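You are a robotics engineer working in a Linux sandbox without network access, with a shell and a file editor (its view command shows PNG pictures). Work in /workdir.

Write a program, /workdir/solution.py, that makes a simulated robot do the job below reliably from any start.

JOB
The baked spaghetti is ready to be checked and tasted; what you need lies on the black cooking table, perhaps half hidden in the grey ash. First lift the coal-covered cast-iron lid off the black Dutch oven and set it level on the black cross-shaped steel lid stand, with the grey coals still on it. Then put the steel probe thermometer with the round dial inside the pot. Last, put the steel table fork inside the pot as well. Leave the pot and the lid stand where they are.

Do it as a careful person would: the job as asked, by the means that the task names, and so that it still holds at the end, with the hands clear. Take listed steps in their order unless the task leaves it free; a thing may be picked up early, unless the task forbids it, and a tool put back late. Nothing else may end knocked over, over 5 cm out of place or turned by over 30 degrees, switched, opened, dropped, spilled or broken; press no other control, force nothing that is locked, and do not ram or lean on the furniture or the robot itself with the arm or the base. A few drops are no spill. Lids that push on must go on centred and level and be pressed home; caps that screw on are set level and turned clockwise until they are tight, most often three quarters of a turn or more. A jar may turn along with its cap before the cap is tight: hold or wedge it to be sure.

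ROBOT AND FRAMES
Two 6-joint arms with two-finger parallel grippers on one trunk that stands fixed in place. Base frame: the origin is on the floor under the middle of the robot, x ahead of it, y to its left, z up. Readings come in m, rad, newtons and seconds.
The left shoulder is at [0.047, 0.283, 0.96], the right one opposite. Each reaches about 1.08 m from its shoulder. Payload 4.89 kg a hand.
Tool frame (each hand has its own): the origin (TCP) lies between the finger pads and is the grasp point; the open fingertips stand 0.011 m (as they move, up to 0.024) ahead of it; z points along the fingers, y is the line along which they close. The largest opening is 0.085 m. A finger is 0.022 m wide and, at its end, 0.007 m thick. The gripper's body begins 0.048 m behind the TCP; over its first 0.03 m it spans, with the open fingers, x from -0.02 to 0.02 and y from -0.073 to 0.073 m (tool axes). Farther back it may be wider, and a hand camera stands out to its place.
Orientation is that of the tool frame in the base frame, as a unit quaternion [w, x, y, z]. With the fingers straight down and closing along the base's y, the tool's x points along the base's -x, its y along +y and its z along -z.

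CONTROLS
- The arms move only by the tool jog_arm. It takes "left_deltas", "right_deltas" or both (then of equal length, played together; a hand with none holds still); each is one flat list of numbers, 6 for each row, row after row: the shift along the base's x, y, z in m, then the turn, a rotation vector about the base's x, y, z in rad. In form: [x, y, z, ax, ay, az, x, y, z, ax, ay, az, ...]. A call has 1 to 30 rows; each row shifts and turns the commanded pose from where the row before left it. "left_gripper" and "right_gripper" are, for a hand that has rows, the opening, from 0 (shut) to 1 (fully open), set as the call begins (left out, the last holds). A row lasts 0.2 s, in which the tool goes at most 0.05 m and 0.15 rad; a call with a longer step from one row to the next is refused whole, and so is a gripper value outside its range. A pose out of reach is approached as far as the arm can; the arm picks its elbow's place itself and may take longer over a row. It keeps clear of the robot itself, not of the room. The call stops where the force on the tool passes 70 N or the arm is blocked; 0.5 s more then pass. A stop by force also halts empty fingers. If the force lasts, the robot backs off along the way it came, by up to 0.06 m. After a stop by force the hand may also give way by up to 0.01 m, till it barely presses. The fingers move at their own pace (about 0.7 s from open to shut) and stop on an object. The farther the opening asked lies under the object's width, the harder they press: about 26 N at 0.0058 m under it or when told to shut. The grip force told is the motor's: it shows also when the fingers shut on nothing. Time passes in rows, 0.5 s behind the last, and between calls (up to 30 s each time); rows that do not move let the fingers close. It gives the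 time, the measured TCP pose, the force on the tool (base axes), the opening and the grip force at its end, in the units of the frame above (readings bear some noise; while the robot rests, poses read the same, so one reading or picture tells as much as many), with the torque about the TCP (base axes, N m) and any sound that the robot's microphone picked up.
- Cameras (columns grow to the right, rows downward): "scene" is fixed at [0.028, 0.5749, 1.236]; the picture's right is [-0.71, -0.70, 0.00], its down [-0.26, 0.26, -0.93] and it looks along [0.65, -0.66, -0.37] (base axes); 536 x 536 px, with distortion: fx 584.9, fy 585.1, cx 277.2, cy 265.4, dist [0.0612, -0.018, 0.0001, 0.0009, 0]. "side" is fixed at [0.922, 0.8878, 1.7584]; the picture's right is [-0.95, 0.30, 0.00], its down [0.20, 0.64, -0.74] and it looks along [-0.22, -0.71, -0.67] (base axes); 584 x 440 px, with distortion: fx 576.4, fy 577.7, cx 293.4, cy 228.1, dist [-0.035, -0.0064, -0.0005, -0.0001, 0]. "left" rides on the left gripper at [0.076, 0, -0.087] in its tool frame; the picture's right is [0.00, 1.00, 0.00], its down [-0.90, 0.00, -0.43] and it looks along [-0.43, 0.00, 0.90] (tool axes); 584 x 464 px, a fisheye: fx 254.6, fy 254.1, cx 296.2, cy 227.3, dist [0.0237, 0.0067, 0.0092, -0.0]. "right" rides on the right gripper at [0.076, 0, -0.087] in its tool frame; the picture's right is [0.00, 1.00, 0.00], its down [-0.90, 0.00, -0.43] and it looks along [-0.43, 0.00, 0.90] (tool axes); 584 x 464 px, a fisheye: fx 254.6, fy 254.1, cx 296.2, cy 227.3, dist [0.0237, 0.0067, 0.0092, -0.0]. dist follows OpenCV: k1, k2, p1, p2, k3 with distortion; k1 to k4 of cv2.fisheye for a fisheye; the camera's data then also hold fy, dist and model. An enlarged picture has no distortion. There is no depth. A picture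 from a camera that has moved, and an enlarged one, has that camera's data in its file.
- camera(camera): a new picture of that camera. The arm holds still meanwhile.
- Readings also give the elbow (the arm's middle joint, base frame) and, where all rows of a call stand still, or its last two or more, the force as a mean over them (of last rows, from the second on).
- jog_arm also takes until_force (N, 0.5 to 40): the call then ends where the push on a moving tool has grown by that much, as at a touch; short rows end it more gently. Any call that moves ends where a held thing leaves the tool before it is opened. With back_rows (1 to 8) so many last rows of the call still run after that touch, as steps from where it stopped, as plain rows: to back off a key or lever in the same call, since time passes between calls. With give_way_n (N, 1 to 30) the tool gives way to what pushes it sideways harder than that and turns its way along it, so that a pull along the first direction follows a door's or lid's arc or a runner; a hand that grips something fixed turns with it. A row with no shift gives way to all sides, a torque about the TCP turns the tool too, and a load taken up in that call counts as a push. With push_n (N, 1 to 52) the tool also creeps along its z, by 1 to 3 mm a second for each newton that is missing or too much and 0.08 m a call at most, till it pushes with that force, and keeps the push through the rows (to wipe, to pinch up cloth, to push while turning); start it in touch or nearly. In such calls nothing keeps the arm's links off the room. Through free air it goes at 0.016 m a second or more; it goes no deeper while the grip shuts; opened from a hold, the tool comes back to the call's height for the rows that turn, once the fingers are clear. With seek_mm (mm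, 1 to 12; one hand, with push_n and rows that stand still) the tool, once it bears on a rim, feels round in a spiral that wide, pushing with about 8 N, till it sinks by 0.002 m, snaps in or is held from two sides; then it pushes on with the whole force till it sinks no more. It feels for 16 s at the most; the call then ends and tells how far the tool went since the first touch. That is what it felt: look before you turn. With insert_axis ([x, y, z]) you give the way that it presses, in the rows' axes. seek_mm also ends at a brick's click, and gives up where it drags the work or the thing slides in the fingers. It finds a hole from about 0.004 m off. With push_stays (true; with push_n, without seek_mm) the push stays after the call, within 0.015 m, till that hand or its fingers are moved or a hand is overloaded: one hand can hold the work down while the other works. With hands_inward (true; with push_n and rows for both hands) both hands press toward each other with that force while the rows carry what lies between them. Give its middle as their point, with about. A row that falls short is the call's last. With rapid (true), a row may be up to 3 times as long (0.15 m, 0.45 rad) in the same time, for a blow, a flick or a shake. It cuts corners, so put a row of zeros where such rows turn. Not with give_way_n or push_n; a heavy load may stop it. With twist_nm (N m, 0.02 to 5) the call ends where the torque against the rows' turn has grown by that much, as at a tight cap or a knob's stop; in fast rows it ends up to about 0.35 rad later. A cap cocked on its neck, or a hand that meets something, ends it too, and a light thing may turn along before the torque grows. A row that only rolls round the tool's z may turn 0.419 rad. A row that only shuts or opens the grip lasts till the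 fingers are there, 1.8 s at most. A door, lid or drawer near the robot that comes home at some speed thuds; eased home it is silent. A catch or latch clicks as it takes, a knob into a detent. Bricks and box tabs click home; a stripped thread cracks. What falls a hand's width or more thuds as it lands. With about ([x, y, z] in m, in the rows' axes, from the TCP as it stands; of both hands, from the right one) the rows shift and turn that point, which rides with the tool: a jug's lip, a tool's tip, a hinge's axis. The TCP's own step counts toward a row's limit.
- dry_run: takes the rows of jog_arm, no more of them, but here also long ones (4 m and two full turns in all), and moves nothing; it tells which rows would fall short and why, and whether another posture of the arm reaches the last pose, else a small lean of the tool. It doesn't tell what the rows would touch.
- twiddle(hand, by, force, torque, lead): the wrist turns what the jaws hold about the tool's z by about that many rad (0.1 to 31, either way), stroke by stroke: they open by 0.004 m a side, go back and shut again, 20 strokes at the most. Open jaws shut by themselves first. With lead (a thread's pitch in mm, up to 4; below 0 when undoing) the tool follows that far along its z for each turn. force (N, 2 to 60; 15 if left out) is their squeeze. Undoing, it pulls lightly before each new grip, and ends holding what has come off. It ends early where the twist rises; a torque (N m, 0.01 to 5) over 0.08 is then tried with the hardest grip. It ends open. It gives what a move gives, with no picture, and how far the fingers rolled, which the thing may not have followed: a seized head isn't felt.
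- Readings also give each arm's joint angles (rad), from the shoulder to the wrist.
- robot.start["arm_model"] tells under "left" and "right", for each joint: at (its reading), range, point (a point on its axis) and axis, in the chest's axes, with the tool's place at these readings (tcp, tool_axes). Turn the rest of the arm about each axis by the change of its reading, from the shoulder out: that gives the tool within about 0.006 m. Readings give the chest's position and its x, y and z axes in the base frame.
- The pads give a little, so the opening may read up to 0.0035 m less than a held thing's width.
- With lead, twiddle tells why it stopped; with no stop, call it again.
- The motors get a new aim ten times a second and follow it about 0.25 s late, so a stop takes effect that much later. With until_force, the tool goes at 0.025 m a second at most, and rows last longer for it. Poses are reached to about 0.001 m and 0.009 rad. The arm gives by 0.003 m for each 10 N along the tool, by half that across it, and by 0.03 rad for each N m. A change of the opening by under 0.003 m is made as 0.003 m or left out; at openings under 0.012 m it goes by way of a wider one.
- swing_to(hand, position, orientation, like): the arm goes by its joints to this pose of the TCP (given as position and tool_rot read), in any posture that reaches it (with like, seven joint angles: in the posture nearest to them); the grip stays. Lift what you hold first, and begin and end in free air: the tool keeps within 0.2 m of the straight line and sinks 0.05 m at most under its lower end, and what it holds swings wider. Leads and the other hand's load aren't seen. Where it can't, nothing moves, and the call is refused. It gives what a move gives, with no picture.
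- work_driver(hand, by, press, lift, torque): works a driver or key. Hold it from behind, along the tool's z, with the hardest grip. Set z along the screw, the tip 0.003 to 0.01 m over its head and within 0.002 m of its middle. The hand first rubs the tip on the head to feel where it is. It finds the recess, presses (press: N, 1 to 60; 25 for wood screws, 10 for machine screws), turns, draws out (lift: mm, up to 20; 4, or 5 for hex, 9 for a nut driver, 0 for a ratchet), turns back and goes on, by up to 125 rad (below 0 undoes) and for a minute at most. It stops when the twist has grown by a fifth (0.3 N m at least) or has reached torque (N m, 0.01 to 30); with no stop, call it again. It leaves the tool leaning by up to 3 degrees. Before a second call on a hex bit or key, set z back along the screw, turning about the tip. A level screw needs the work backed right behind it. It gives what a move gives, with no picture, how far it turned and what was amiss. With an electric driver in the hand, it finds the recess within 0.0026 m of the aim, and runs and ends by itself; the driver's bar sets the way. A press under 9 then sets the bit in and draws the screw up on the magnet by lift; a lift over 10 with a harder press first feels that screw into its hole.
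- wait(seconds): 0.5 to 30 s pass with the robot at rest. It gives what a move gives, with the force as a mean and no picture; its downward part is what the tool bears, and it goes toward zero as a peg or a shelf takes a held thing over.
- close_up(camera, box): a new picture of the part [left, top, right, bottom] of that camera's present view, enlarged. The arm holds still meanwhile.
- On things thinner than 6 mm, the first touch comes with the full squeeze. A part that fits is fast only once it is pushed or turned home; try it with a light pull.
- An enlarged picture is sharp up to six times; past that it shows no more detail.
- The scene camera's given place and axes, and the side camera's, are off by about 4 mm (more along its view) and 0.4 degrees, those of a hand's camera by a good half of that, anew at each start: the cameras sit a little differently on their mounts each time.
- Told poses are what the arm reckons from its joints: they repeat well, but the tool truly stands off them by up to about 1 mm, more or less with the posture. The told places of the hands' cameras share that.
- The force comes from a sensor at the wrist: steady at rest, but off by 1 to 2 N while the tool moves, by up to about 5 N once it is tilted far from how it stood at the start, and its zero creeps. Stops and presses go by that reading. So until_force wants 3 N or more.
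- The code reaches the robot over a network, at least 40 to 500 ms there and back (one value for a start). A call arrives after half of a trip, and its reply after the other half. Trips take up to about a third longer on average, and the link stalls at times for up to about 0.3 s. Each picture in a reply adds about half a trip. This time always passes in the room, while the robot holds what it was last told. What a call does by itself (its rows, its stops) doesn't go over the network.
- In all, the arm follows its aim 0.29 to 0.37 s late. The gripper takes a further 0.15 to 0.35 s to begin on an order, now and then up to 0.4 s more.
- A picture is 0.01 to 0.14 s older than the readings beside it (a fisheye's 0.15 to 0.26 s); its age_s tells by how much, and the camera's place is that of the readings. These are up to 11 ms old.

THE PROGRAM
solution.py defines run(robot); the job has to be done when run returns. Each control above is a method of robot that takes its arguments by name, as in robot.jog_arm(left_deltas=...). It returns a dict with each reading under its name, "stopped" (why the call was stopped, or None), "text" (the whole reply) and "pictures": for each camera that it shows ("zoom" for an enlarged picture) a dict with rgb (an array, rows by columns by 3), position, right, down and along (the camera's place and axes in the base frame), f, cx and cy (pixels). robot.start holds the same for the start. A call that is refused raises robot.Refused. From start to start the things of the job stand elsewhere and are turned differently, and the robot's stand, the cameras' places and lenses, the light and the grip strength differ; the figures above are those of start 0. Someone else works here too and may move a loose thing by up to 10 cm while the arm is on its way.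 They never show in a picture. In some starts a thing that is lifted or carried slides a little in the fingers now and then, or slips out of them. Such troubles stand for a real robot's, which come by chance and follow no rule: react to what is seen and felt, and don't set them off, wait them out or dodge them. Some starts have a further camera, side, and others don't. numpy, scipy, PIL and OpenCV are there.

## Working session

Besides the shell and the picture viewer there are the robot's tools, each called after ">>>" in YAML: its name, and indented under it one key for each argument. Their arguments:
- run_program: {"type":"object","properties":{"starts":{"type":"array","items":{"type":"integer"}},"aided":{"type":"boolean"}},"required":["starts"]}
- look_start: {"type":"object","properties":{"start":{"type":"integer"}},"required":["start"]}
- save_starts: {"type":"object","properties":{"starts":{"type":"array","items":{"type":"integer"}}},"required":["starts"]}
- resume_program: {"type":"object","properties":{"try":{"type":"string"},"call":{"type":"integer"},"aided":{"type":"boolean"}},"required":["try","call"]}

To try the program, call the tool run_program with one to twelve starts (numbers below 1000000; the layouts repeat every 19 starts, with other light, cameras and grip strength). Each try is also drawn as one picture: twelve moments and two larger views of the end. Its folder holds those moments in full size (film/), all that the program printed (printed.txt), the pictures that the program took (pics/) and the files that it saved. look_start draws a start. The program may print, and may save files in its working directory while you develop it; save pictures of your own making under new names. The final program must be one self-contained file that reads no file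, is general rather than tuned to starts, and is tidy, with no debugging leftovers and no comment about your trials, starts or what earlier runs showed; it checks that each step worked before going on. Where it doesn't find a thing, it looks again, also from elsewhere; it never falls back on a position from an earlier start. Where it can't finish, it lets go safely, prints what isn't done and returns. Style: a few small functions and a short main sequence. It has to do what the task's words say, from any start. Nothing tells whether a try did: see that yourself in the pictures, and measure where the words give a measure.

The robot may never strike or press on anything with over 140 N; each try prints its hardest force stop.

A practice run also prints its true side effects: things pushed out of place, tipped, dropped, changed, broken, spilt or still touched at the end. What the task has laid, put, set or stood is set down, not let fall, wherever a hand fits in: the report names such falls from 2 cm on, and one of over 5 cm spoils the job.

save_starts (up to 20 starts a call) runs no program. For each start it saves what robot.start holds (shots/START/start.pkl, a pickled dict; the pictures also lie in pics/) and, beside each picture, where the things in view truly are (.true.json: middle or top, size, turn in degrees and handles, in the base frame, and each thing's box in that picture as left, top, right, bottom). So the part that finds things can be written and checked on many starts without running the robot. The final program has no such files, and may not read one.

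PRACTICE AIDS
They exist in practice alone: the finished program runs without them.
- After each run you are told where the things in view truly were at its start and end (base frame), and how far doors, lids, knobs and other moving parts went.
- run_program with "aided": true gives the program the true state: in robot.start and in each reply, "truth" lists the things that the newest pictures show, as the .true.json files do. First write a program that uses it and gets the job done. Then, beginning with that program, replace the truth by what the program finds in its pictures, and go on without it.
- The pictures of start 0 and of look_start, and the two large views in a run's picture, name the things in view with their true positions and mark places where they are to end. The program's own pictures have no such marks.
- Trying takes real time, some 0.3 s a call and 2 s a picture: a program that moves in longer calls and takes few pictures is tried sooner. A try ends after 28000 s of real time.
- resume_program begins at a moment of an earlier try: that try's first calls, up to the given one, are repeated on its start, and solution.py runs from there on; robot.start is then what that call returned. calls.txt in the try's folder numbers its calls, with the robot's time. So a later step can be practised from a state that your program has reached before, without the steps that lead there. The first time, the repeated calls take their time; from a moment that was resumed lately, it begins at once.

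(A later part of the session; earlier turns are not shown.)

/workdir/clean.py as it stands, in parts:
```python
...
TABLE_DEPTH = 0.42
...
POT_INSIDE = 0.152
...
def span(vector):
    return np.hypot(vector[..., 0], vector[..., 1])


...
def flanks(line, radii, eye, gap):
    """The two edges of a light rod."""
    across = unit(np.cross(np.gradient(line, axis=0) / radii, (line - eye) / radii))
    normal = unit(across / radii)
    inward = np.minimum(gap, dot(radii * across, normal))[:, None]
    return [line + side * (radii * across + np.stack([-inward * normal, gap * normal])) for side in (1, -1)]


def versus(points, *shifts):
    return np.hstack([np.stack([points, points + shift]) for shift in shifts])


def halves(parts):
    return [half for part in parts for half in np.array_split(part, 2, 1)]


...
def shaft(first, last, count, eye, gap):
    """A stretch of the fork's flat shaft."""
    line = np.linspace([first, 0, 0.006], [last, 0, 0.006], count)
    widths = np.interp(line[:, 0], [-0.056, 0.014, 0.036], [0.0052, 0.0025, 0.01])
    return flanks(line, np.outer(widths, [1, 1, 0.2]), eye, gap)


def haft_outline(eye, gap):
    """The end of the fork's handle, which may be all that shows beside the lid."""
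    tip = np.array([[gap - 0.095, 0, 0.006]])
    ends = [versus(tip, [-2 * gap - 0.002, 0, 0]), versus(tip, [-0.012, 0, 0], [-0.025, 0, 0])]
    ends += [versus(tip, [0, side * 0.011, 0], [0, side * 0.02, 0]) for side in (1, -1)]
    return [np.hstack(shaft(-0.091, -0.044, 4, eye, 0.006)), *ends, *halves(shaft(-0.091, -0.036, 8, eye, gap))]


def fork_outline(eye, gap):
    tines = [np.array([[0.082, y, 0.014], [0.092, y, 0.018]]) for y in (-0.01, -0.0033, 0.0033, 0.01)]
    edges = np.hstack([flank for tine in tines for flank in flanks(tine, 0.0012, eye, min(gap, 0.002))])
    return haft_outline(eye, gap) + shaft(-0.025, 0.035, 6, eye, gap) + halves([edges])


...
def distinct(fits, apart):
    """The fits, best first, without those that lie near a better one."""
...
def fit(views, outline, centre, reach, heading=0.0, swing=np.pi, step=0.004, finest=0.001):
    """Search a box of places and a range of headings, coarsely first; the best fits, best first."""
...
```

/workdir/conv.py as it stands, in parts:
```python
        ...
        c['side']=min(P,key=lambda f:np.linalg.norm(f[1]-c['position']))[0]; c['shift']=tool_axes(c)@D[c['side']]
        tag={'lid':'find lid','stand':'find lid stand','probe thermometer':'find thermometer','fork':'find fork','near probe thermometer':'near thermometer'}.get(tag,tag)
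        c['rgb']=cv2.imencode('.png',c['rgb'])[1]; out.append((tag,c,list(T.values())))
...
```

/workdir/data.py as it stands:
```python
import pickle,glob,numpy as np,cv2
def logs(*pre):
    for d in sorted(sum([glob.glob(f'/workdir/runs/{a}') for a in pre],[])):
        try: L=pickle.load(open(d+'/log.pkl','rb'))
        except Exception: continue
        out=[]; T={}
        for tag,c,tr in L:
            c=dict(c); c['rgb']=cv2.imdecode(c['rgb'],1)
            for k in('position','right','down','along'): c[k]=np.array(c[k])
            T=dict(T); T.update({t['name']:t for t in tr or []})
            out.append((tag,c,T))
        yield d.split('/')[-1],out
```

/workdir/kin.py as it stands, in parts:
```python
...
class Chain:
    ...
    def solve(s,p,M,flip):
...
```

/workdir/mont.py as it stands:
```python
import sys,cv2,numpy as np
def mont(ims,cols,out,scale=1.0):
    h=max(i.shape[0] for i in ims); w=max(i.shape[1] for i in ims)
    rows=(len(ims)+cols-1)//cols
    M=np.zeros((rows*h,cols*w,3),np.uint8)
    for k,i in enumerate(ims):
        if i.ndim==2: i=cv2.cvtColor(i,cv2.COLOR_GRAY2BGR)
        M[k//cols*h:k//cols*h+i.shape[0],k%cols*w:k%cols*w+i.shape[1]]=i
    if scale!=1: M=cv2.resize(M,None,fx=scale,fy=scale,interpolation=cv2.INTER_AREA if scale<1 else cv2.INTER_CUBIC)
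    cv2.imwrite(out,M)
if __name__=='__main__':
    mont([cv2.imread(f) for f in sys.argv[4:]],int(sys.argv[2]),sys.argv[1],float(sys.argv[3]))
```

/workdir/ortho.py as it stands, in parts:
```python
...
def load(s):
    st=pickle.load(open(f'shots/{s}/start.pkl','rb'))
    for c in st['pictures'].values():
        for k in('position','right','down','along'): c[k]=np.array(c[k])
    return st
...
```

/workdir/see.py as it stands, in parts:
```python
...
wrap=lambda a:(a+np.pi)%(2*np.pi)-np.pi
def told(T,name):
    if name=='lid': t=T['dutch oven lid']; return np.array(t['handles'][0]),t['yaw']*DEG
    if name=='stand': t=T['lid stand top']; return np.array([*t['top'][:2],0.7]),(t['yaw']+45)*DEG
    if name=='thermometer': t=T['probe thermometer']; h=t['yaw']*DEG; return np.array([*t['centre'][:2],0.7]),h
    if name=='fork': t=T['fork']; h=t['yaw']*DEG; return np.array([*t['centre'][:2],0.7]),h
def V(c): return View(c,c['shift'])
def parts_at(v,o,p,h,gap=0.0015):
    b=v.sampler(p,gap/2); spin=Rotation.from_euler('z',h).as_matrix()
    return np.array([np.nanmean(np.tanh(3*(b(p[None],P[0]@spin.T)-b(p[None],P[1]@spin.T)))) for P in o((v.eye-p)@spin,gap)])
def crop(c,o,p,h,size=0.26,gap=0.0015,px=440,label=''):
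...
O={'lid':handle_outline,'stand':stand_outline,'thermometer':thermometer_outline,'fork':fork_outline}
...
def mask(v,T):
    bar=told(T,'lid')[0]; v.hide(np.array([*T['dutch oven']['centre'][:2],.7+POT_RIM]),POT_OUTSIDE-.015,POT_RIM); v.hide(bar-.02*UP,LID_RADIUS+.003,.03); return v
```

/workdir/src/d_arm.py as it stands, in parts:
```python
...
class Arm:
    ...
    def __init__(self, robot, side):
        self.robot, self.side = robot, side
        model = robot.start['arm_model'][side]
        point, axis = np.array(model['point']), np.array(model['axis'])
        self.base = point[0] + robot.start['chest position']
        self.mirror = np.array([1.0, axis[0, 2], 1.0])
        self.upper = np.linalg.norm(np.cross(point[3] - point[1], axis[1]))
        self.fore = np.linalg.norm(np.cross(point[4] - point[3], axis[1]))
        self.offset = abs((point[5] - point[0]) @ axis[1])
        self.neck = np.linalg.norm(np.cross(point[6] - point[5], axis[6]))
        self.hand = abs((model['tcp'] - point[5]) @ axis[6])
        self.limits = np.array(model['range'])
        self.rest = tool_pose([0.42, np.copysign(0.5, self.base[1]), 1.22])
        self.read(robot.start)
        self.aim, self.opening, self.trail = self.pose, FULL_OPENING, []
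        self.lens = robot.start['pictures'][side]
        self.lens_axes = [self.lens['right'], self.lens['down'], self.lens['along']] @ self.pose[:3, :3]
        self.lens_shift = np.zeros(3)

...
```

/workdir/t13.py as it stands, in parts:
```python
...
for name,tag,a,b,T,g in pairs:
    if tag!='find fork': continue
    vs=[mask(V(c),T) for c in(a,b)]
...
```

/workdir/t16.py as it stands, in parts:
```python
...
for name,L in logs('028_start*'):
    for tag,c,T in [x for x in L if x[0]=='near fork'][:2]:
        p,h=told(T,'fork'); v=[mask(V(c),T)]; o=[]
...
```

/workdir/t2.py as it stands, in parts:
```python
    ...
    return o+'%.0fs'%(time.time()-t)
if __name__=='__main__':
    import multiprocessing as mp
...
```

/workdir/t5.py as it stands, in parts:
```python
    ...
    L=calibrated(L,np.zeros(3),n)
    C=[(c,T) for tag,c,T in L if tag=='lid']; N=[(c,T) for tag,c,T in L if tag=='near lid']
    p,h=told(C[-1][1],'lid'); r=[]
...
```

View /workdir/v.png

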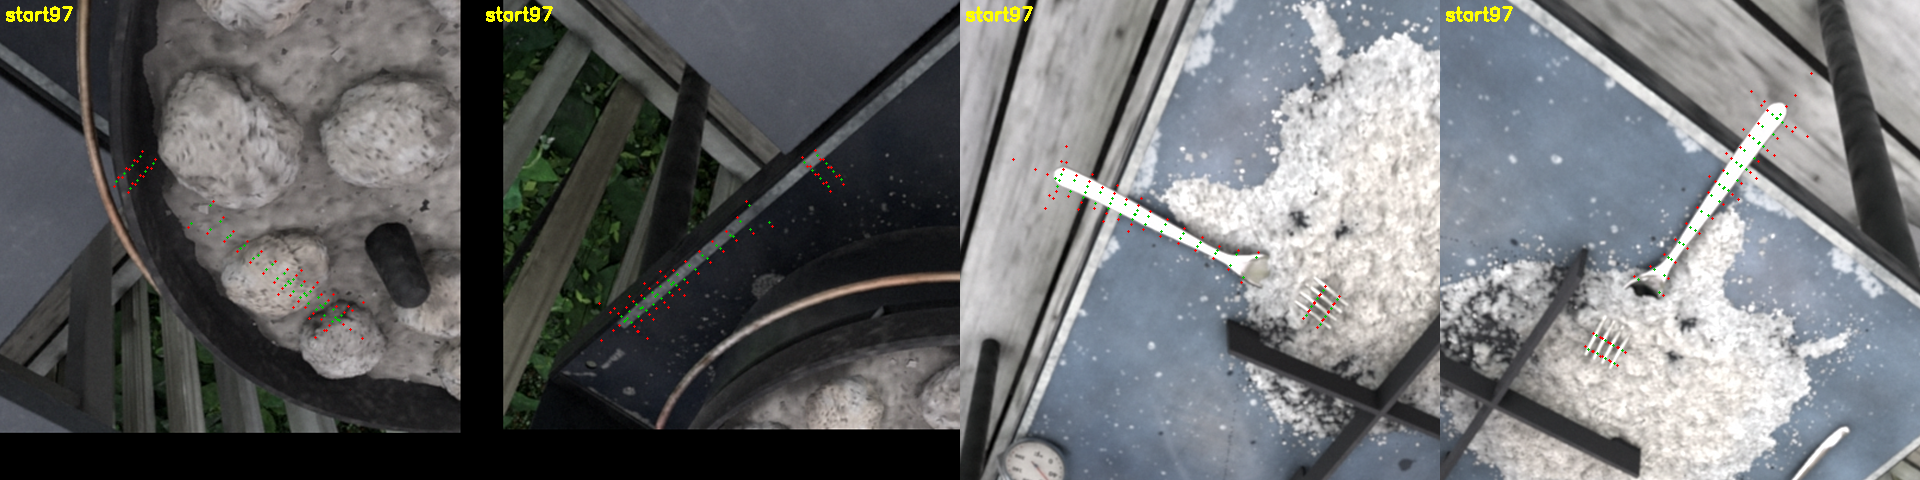

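```bash
cd /workdir && cat > t17.py <<'EOF'
from see import *
import multiprocessing as mp,glob,pickle
def one(d):
    out=[]
    for name,L in logs(d):
        for what,tagname in(('fork','find fork'),('thermometer','find thermometer'),('stand','find lid stand')):
            C=[(c,T) for tag,c,T in L if tag==tagname and c['position'][2]<1.2]
            seen=0
            for (a,T),(b,_) in zip(C[::2],C[1::2]):
                if 'fork' not in T or 'lid stand top' not in T: continue
                vs=[mask(V(c),T) for c in(a,b)]
                g=np.mean([c['position']+c['along']*(0.7-c['position'][2])/c['along'][2] for c in(a,b)],0)
                rays=[np.linalg.solve(v.matrix,[c['rgb'].shape[1]/2,c['rgb'].shape[0]/2,1]) for v,c in zip(vs,(a,b))]
                g=np.mean([v.eye+r*(0.7-v.eye[2])/r[2] for v,r in zip(vs,rays)],0)
                p,h=told(T,what); lidoff=told(T,'lid')[0][2]<.83
                if lidoff:
                    seen+=1
                    if seen>2: continue
                for o in ([fork_outline,haft_outline] if what=='fork' and lidoff else [O[what]]):
                    fits=fit(vs,o,g,[.1,.1,.008],swing=np.pi/(4 if what=='stand' else 1))
                    for f in fits[:3]:
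                        al=[fit([v],o,f.place,[.004,.004,0],f.heading,.04,step=.001,finest=.0005)[0].score for v in vs]
                        true=span(f.place-p)<.008 and (what=='stand' or abs(wrap(f.heading-h))<.2)
                        out.append((name,what,o.__name__,lidoff,true,f.score,al,f.place,f.heading,span(f.place-p)))
    return out
if __name__=='__main__':
    D=[d.split('/')[-1] for d in sorted(glob.glob('runs/02[6-9]_*')+glob.glob('runs/032_*'))]
    with mp.Pool(2) as P: R=sum(P.map(one,D),[])
    pickle.dump(R,open('t17.pkl','wb'))
EOF
time python3 t17.py; cat > t17b.py <<'EOF'
import pickle,numpy as np
np.set_printoptions(precision=2,suppress=True,linewidth=200)
R=pickle.load(open('t17.pkl','rb'))
for key in sorted({(r[1],r[2],r[3]) for r in R}):
    S=[r for r in R if (r[1],r[2],r[3])==key]
    print(key,len(S))
    for nm,f in(('joint',lambda r:r[5]),('mean',lambda r:np.mean(r[6])),('max',lambda r:max(r[6]))):
        t=np.sort([f(r) for r in S if r[4]]); F=sorted([r for r in S if not r[4]],key=f)[::-1]
        print('  ',nm,'true',len(t),t[:6],'med %.2f'%np.median(t) if len(t) else '','false',np.array([f(r) for r in F[:6]]),np.array([r[9] for r in F[:6]]))
EOF
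python3 t17b.py
```

```text
('fork', 'fork_outline', np.False_) 189
   joint true 47 [0.64 0.65 0.66 0.66 0.66 0.67] med 0.72 false [0.64 0.63 0.61 0.61 0.6  0.6 ] [0.7 0.7 0.7 0.7 0.7 0.7]
   mean true 47 [0.68 0.69 0.7  0.7  0.71 0.72] med 0.75 false [0.6  0.59 0.59 0.59 0.59 0.58] [0.7  0.71 0.7  0.7  0.7  0.7 ]
   max true 47 [0.7  0.71 0.72 0.72 0.73 0.73] med 0.77 false [0.62 0.62 0.61 0.61 0.6  0.59] [0.7  0.7  0.7  0.71 0.7  0.7 ]
('fork', 'fork_outline', np.True_) 36
   joint true 10 [0.63 0.65 0.65 0.66 0.69 0.7 ] med 0.69 false [0.57 0.52 0.52 0.51 0.51 0.51] [0.31 0.02 0.08 0.08 0.02 0.08]
   mean true 10 [0.68 0.68 0.68 0.69 0.7  0.7 ] med 0.70 false [0.52 0.5  0.5  0.5  0.5  0.5 ] [0.02 0.08 0.02 0.02 0.31 0.08]
   max true 10 [0.68 0.68 0.68 0.69 0.7  0.7 ] med 0.70 false [0.56 0.56 0.55 0.54 0.54 0.52] [0.02 0.02 0.02 0.08 0.31 0.02]
('fork', 'haft_outline', np.True_) 36
   joint true 10 [0.84 0.85 0.91 0.92 0.92 0.93] med 0.92 false [0.81 0.81 0.8  0.8  0.79 0.79] [0.11 0.11 0.11 0.11 0.11 0.11]
   mean true 10 [0.85 0.87 0.87 0.88 0.9  0.9 ] med 0.90 false [0.82 0.81 0.8  0.79 0.79 0.79] [0.11 0.11 0.11 0.11 0.11 0.11]
   max true 10 [0.87 0.89 0.91 0.91 0.91 0.91] med 0.91 false [0.88 0.88 0.86 0.86 0.85 0.85] [0.11 0.11 0.11 0.11 0.11 0.11]
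('stand', 'stand_outline', np.False_) 138
   joint true 46 [0.72 0.73 0.73 0.74 0.74 0.75] med 0.81 false [0.39 0.39 0.37 0.35 0.34 0.33] [0.06 0.04 0.04 0.06 0.05 0.04]
   mean true 46 [0.72 0.72 0.73 0.74 0.74 0.74] med 0.78 false [0.43 0.41 0.41 0.4  0.39 0.38] [0.04 0.06 0.04 0.06 0.07 0.06]
   max true 46 [0.74 0.75 0.75 0.76 0.76 0.76] med 0.79 false [0.49 0.48 0.45 0.43 0.43 0.42] [0.04 0.04 0.06 0.06 0.06 0.06]
('stand', 'stand_outline', np.True_) 6
   joint true 1 [0.43] med 0.43 false [0.48 0.41 0.4  0.39 0.34] [0.32 0.08 0.03 0.21 0.29]
   mean true 1 [0.4] med 0.40 false [0.46 0.39 0.37 0.36 0.33] [0.32 0.08 0.21 0.03 0.29]
   max true 1 [0.43] med 0.43 false [0.46 0.42 0.41 0.4  0.35] [0.32 0.08 0.03 0.21 0.29]
('thermometer', 'thermometer_outline', np.False_) 138
   joint true 46 [0.91 0.92 0.93 0.94 0.94 0.94] med 0.96 false [0.67 0.67 0.66 0.64 0.62 0.62] [0.02 0.02 0.02 0.02 0.02 0.02]
   mean true 46 [0.89 0.9  0.92 0.92 0.92 0.92] med 0.93 false [0.65 0.64 0.64 0.61 0.59 0.57] [0.02 0.02 0.02 0.02 0.02 0.02]
   max true 46 [0.93 0.93 0.93 0.93 0.93 0.93] med 0.93 false [0.76 0.72 0.7  0.68 0.67 0.66] [0.02 0.02 0.02 0.03 0.02 0.02]
('thermometer', 'thermometer_outline', np.True_) 12
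   joint true 3 [0.94 0.96 0.96] med 0.96 false [0.63 0.6  0.55 0.5  0.5  0.5 ] [0.05 0.06 0.04 0.27 0.1  0.09]
   mean true 3 [0.74 0.93 0.93] med 0.93 false [0.56 0.55 0.45 0.45 0.43 0.43] [0.04 0.05 0.1  0.06 0.1  0.09]
   max true 3 [0.93 0.93 0.93] med 0.93 false [0.62 0.6  0.58 0.48 0.46 0.44] [0.05 0.06 0.04 0.1  0.1  0.09]
real	1m11.499s
user	2m12.677s
sys	0m3.134s
```

```bash
cd /workdir && cat > t18.py <<'EOF'
from see import *
import glob,pickle
def pairs():
    D=[d.split('/')[-1] for d in sorted(glob.glob('runs/02[6-9]_*')+glob.glob('runs/032_*'))]
    for d in D:
      for name,L in logs(d):
        C=[(c,T) for tag,c,T in L if tag=='find fork' and c['position'][2]<1.2]; seen=0
        for (a,T),(b,_) in zip(C[::2],C[1::2]):
            if 'fork' not in T or 'lid stand top' not in T: continue
            vs=[V(c) for c in(a,b)]
            rays=[np.linalg.solve(v.matrix,[c['rgb'].shape[1]/2,c['rgb'].shape[0]/2,1]) for v,c in zip(vs,(a,b))]
            g=np.mean([v.eye+r*(0.7-v.eye[2])/r[2] for v,r in zip(vs,rays)],0)
            lidoff=bool(told(T,'lid')[0][2]<.83); seen+=lidoff
            if seen>1: continue
            T={k:T[k] for k in('fork','dutch oven','dutch oven lid','lid stand top','probe thermometer')}
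            yield name,[a,b],T,g,lidoff
if __name__=='__main__':
    P=list(pairs()); pickle.dump(P,open('forkpairs.pkl','wb')); print(len(P))
    rows=[];ims=[]
    for name,cs,T,g,off in P:
        p,h=told(T,'fork')
        if off or span(g-p)>.05: continue
        for c in cs:
            v=mask(V(c),T); f=fit([v],fork_outline,p,[.006,.006,0],h,.06,step=.001,finest=.0005)[0]
            rows.append(parts_at(v,fork_outline,f.place,f.heading,.001))
        if len(ims)<8 and int(name.split('start')[1])%4==1:
            ims+= [crop(c,fork_outline,fit([mask(V(c),T)],fork_outline,p,[.006,.006,0],h,.06,step=.001,finest=.0005)[0].place,h,size=.23,px=480,gap=.001,label=name) for c in cs]
    rows=np.array(rows); print('mean',rows.mean(0).round(2)); print('p10 ',np.percentile(rows,10,0).round(2)); print('v0',rows[::2].mean(0).round(2)); print('v1',rows[1::2].mean(0).round(2))
    cv2.imwrite('v.png',np.vstack([np.hstack(ims[i:i+4]) for i in range(0,8,4)]))
EOF
python3 t18.py
```

```text
69
mean [0.94 0.91 0.94 0.92 0.93 0.87 0.94 0.84 0.93 0.71 0.74 0.61 0.67]
p10  [0.89 0.81 0.88 0.83 0.86 0.73 0.86 0.71 0.85 0.57 0.42 0.31 0.37]
v0 [0.94 0.89 0.92 0.92 0.9  0.9  0.98 0.82 0.9  0.73 0.86 0.36 0.74]
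v1 [0.95 0.93 0.96 0.92 0.96 0.84 0.91 0.86 0.95 0.7  0.63 0.86 0.61]
```

View /workdir/v.png

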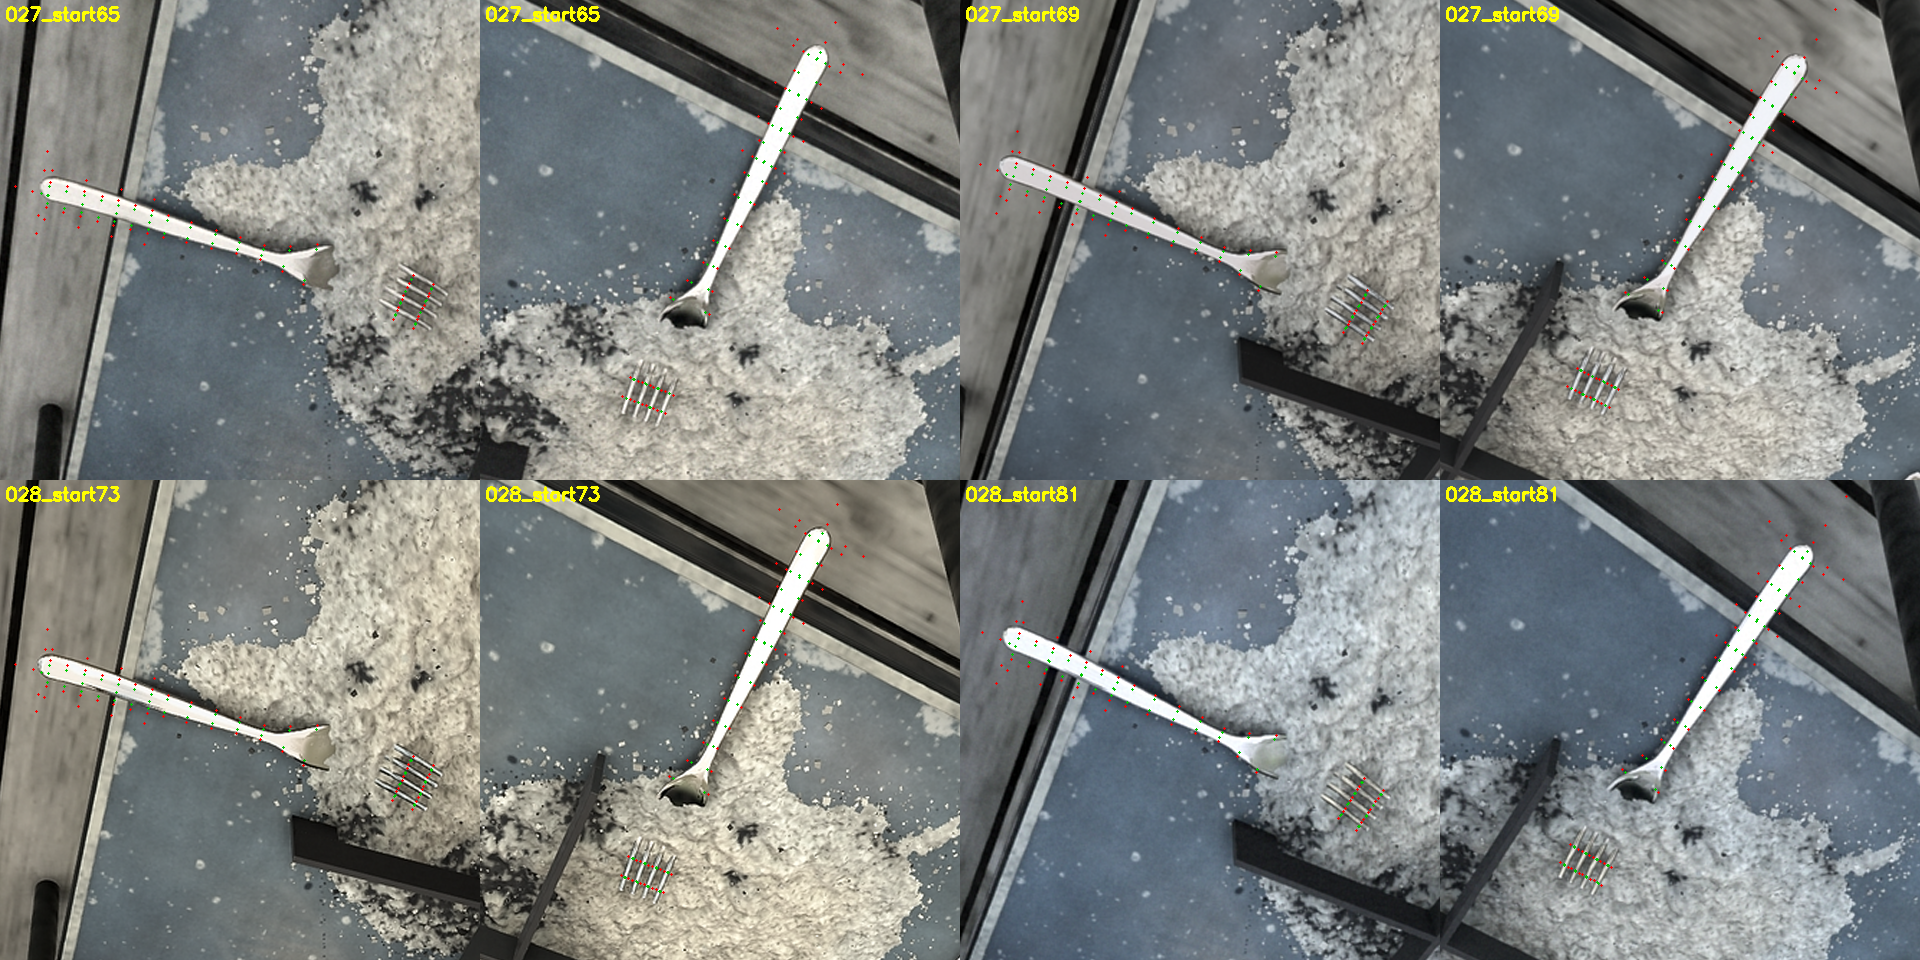

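```bash
cd /workdir && cat > t19.py <<'EOF'
from see import *
import pickle,multiprocessing as mp
P=pickle.load(open('forkpairs.pkl','rb'))
def tines(eye,gap):
    T=[np.array([[0.082, y, 0.014], [0.092, y, 0.018]]) for y in (-0.01, -0.0033, 0.0033, 0.01)]
    return [np.hstack(flanks(t,0.0012,eye,min(gap,.002))) for t in T]
def neck(eye,gap): return halves(shaft(-0.025,0.035,6,eye,gap))
def fB(eye,gap): return haft_outline(eye,gap)+shaft(-0.025,0.035,6,eye,gap)+tines(eye,gap)
def fC(eye,gap):
    h=haft_outline(eye,gap)
    return h[:3]+[np.hstack(h[3:5])]+shaft(-0.091,-0.036,8,eye,gap)+shaft(-0.025,0.035,6,eye,gap)+fork_outline(eye,gap)[-2:]
def fD(eye,gap):
    flare=np.array([[0.031,0.005,0.006],[0.031,-0.005,0.006]])
    return fork_outline(eye,gap)+[versus(f[None],[-0.02,f[1]*.6,0],[-.03,f[1]*.6,0]) for f in flare]
VAR={'A':(fork_outline,0),'Aclip':(fork_outline,50),'Aclip35':(fork_outline,35),'B':(fB,0),'C':(fC,0),'D':(fD,0),'Dclip':(fD,50)}
def one(i):
    name,cs,T,g,off=P[i]; p,h=told(T,'fork'); out=[]
    if off: return out
    if name.endswith('97') and g[1]<0: g=np.array([.8,-.45,.7])
    vs=[mask(V(c),T) for c in cs]; G=[v.grey for v in vs]
    fits=fit(vs,fork_outline,g,[.1,.1,.008])[:4]
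    for k,(o,q) in VAR.items():
        for v,x in zip(vs,G): v.grey=np.maximum(x,np.percentile(x,q)) if q else x
        for f in fits:
            al=[fit([v],o,f.place,[.004,.004,0],f.heading,.04,step=.001,finest=.0005)[0].score for v in vs]
            out.append((k,name,span(f.place-p)<.008 and abs(wrap(f.heading-h))<.2,np.mean(al),span(f.place-p),max(al)))
    return out
if __name__=='__main__':
    with mp.Pool(2) as M: R=sum(M.map(one,range(len(P))),[])
    for k in VAR:
      for j in(3,5):
        t=np.sort([r[j] for r in R if r[0]==k and r[2]]); F=sorted([(r[j],r[4]) for r in R if r[0]==k and not r[2]])[::-1]
        print(k,'mean' if j==3 else 'max ',len(t),t[:4],'med %.2f'%np.median(t),'false',np.array(F[:5]).T.round(2).tolist())
EOF
time python3 t19.py
```

```text
A mean 47 [0.683 0.689 0.695 0.7  ] med 0.75 false [[0.59, 0.59, 0.59, 0.59, 0.59], [0.71, 0.7, 0.7, 0.7, 0.7]]
A max  47 [0.702 0.714 0.722 0.724] med 0.77 false [[0.62, 0.61, 0.61, 0.61, 0.6], [0.7, 0.72, 0.7, 0.71, 0.72]]
Aclip mean 47 [0.636 0.662 0.667 0.672] med 0.72 false [[0.46, 0.46, 0.45, 0.45, 0.45], [0.72, 0.72, 0.07, 0.07, 0.07]]
Aclip max  47 [0.669 0.675 0.678 0.679] med 0.74 false [[0.46, 0.46, 0.46, 0.46, 0.46], [0.72, 0.72, 0.24, 0.12, 0.07]]
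Aclip35 mean 47 [0.658 0.683 0.684 0.686] med 0.73 false [[0.49, 0.48, 0.48, 0.47, 0.47], [0.7, 0.7, 0.7, 0.7, 0.72]]
Aclip35 max  47 [0.691 0.696 0.703 0.708] med 0.76 false [[0.5, 0.5, 0.5, 0.49, 0.49], [0.7, 0.64, 0.67, 0.7, 0.7]]
B mean 47 [0.616 0.638 0.647 0.665] med 0.72 false [[0.55, 0.55, 0.54, 0.54, 0.54], [0.7, 0.71, 0.7, 0.7, 0.7]]
B max  47 [0.647 0.651 0.672 0.681] med 0.75 false [[0.57, 0.56, 0.56, 0.55, 0.55], [0.7, 0.7, 0.7, 0.71, 0.7]]
C mean 47 [0.67  0.671 0.674 0.675] med 0.74 false [[0.6, 0.59, 0.58, 0.58, 0.57], [0.7, 0.7, 0.7, 0.7, 0.7]]
C max  47 [0.675 0.687 0.703 0.709] med 0.76 false [[0.62, 0.62, 0.61, 0.6, 0.59], [0.7, 0.7, 0.7, 0.7, 0.71]]
D mean 47 [0.652 0.662 0.668 0.675] med 0.74 false [[0.61, 0.61, 0.6, 0.6, 0.58], [0.7, 0.7, 0.7, 0.7, 0.7]]
D max  47 [0.713 0.714 0.715 0.718] med 0.76 false [[0.62, 0.62, 0.61, 0.61, 0.6], [0.7, 0.7, 0.7, 0.7, 0.7]]
Dclip mean 47 [0.604 0.629 0.633 0.634] med 0.70 false [[0.45, 0.45, 0.44, 0.44, 0.43], [0.24, 0.24, 0.24, 0.24, 0.08]]
Dclip max  47 [0.655 0.669 0.674 0.677] med 0.72 false [[0.47, 0.46, 0.46, 0.46, 0.46], [0.24, 0.56, 0.24, 0.07, 0.24]]
real	0m45.754s
user	1m25.693s
sys	0m1.615s
```

```bash
cd /workdir && cat > t20.py <<'EOF'
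from see import *
import pickle,multiprocessing as mp,glob
P=pickle.load(open('forkpairs.pkl','rb'))
def clip(v,q):
    v.grey=np.maximum(v.grey,np.percentile(v.grey,q)); return v
def one(i):
    name,cs,T,g,off=P[i]; p,h=told(T,'fork'); out=[]
    if name.endswith('97') and g[1]<0: g=np.array([.8,-.45,.7])
    for q in(0,30,40,50):
        vs=[clip(mask(V(c),T),q) for c in cs]
        for o in [fork_outline]+[haft_outline]*off:
          for f in fit(vs,o,g,[.1,.1,.008])[:3]:
            al=[fit([v],o,f.place,[.004,.004,0],f.heading,.04,step=.001,finest=.0005)[0].score for v in vs]
            out.append(((off,o.__name__,q),name,span(f.place-p)<.008 and abs(wrap(f.heading-h))<.2,f.score,span(f.place-p),max(al),np.mean(al)))
    return out
def over(d):
    out=[]
    for name,L in logs(d):
        C=[(c,T) for tag,c,T in L if tag=='find lid' and c['position'][2]>1.2][:2]
        T=[T for tag,c,T in L if tag=='near lid'][0]; p,h=told(T,'fork')
        for q in(0,30,40,50):
            fits=[]
            for c,_ in C:
                fits+=fit([clip(mask(V(c),T),q)],fork_outline,np.array([.82,np.copysign(.23,c['position'][1]),.7]),[.38,.38,0])
            fits=[f for f in distinct(fits,.08) if abs(f.place[0]-T['dutch oven']['centre'][0])<TABLE_DEPTH-POT_INSIDE]
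            t=[i for i,f in enumerate(fits) if span(f.place-p)<.05]
            out.append((q,t[0] if t else 9,fits[t[0]].score-max(f.score for i,f in enumerate(fits) if i!=t[0]) if t else -1))
        for tag,c,T in L:
            if tag=='near fork':
                p,h=told(T,'fork')
                out.append(('near',[fit([clip(mask(V(c),T),q)],haft_outline,p,[.016,.016,0],h,.12,step=.002)[0].score for q in(0,30,40,50)],name))
    return out
if __name__=='__main__':
    with mp.Pool(2) as M:
        R=sum(M.map(one,range(len(P))),[])
        O_=sum(M.map(over,[d.split('/')[-1] for d in sorted(glob.glob('runs/02[7-9]_*'))]),[])
    for k in sorted({r[0] for r in R}):
      for j,nm in((3,'joint'),(5,'max  '),(6,'mean ')):
        t=np.sort([r[j] for r in R if r[0]==k and r[2]]); F=sorted([(r[j],r[4]) for r in R if r[0]==k and not r[2]])[::-1]
        print(k,nm,len(t),t[:3],'med %.2f'%np.median(t),'false',np.array(F[:3]).T.round(2).tolist())
    for q in(0,30,40,50): print(q,np.bincount([r[1] for r in O_ if r[0]==q]),np.sort([r[2] for r in O_ if r[0]==q])[:8])
    N=np.array([r[1] for r in O_ if r[0]=='near']); N=N[N[:,0]>.55]; print(np.sort(N,0)[:5].T)
EOF
time python3 t20.py
```

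```text
(False, 'fork_outline', 0) joint 47 [0.643 0.647 0.656] med 0.72 false [[0.67, 0.66, 0.64], [0.72, 0.72, 0.7]]
(False, 'fork_outline', 0) max   47 [0.702 0.714 0.722] med 0.77 false [[0.62, 0.61, 0.61], [0.7, 0.72, 0.7]]
(False, 'fork_outline', 0) mean  47 [0.683 0.689 0.695] med 0.75 false [[0.59, 0.59, 0.59], [0.71, 0.7, 0.7]]
(False, 'fork_outline', 30) joint 47 [0.635 0.645 0.655] med 0.73 false [[0.65, 0.63, 0.57], [0.72, 0.72, 0.7]]
(False, 'fork_outline', 30) max   47 [0.694 0.699 0.705] med 0.76 false [[0.55, 0.54, 0.53], [0.72, 0.72, 0.52]]
(False, 'fork_outline', 30) mean  47 [0.65  0.681 0.686] med 0.74 false [[0.51, 0.49, 0.49], [0.7, 0.7, 0.7]]
(False, 'fork_outline', 40) joint 47 [0.627 0.639 0.647] med 0.72 false [[0.56, 0.55, 0.54], [0.72, 0.72, 0.71]]
(False, 'fork_outline', 40) max   47 [0.686 0.69  0.694] med 0.75 false [[0.5, 0.49, 0.49], [0.65, 0.65, 0.7]]
(False, 'fork_outline', 40) mean  47 [0.642 0.673 0.677] med 0.73 false [[0.47, 0.47, 0.46], [0.72, 0.72, 0.7]]
(False, 'fork_outline', 50) joint 47 [0.612 0.629 0.631] med 0.71 false [[0.55, 0.54, 0.53], [0.72, 0.72, 0.71]]
(False, 'fork_outline', 50) max   47 [0.672 0.675 0.676] med 0.74 false [[0.5, 0.46, 0.46], [0.02, 0.72, 0.72]]
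(False, 'fork_outline', 50) mean  47 [0.632 0.656 0.66 ] med 0.72 false [[0.46, 0.46, 0.45], [0.72, 0.72, 0.06]]
(True, 'fork_outline', 0) joint 5 [0.649 0.652 0.695] med 0.70 false [[0.52, 0.52, 0.51], [0.02, 0.08, 0.08]]
(True, 'fork_outline', 0) max   5 [0.682 0.691 0.702] med 0.70 false [[0.56, 0.56, 0.51], [0.02, 0.02, 0.12]]
(True, 'fork_outline', 0) mean  5 [0.679 0.687 0.702] med 0.70 false [[0.52, 0.5, 0.5], [0.02, 0.08, 0.02]]
(True, 'fork_outline', 30) joint 5 [0.632 0.652 0.685] med 0.69 false [[0.52, 0.51, 0.5], [0.02, 0.02, 0.08]]
(True, 'fork_outline', 30) max   5 [0.672 0.677 0.698] med 0.70 false [[0.54, 0.53, 0.51], [0.02, 0.02, 0.08]]
(True, 'fork_outline', 30) mean  5 [0.666 0.672 0.693] med 0.69 false [[0.5, 0.5, 0.49], [0.02, 0.08, 0.08]]
(True, 'fork_outline', 40) joint 5 [0.627 0.647 0.682] med 0.68 false [[0.51, 0.51, 0.5], [0.02, 0.02, 0.08]]
(True, 'fork_outline', 40) max   5 [0.667 0.673 0.696] med 0.70 false [[0.54, 0.53, 0.51], [0.02, 0.02, 0.08]]
(True, 'fork_outline', 40) mean  5 [0.66  0.667 0.687] med 0.69 false [[0.5, 0.49, 0.49], [0.02, 0.08, 0.08]]
(True, 'fork_outline', 50) joint 5 [0.617 0.64  0.676] med 0.68 false [[0.51, 0.49, 0.49], [0.02, 0.08, 0.08]]
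(True, 'fork_outline', 50) max   5 [0.663 0.665 0.692] med 0.69 false [[0.53, 0.52, 0.5], [0.02, 0.02, 0.08]]
(True, 'fork_outline', 50) mean  5 [0.654 0.66  0.682] med 0.68 false [[0.49, 0.49, 0.48], [0.02, 0.08, 0.08]]
(True, 'haft_outline', 0) joint 5 [0.855 0.919 0.924] med 0.92 false [[0.81, 0.8, 0.79], [0.11, 0.11, 0.11]]
(True, 'haft_outline', 0) max   5 [0.888 0.912 0.915] med 0.91 false [[0.88, 0.86, 0.85], [0.11, 0.11, 0.11]]
(True, 'haft_outline', 0) mean  5 [0.866 0.875 0.901] med 0.90 false [[0.82, 0.79, 0.79], [0.11, 0.11, 0.11]]
(True, 'haft_outline', 30) joint 5 [0.845 0.905 0.916] med 0.92 false [[0.81, 0.8, 0.79], [0.11, 0.11, 0.11]]
(True, 'haft_outline', 30) max   5 [0.884 0.906 0.911] med 0.91 false [[0.83, 0.81, 0.81], [0.11, 0.11, 0.11]]
(True, 'haft_outline', 30) mean  5 [0.86  0.86  0.894] med 0.89 false [[0.77, 0.75, 0.71], [0.11, 0.11, 0.11]]
(True, 'haft_outline', 40) joint 5 [0.84  0.9   0.911] med 0.91 false [[0.8, 0.8, 0.78], [0.11, 0.11, 0.11]]
(True, 'haft_outline', 40) max   5 [0.878 0.903 0.907] med 0.91 false [[0.82, 0.79, 0.79], [0.11, 0.11, 0.11]]
(True, 'haft_outline', 40) mean  5 [0.852 0.855 0.89 ] med 0.89 false [[0.76, 0.74, 0.7], [0.11, 0.11, 0.11]]
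(True, 'haft_outline', 50) joint 5 [0.829 0.893 0.905] med 0.90 false [[0.79, 0.79, 0.77], [0.11, 0.11, 0.11]]
(True, 'haft_outline', 50) max   5 [0.868 0.898 0.902] med 0.90 false [[0.8, 0.78, 0.78], [0.11, 0.11, 0.11]]
(True, 'haft_outline', 50) mean  5 [0.842 0.845 0.884] med 0.88 false [[0.74, 0.72, 0.71], [0.11, 0.11, 0.11]]
0 [36] [0.019 0.035 0.047 0.055 0.061 0.064 0.072 0.084]
30 [36] [0.037 0.047 0.058 0.074 0.085 0.092 0.096 0.098]
40 [36] [0.049 0.05  0.068 0.093 0.094 0.105 0.108 0.108]
50 [36] [0.059 0.061 0.087 0.102 0.108 0.114 0.117 0.119]
[[0.787 0.799 0.799 0.823 0.831]
 [0.805 0.813 0.82  0.83  0.838]
 [0.819 0.823 0.827 0.837 0.843]
 [0.847 0.851 0.853 0.856 0.861]]
real	3m56.507s
user	7m21.424s
sys	0m2.064s
```

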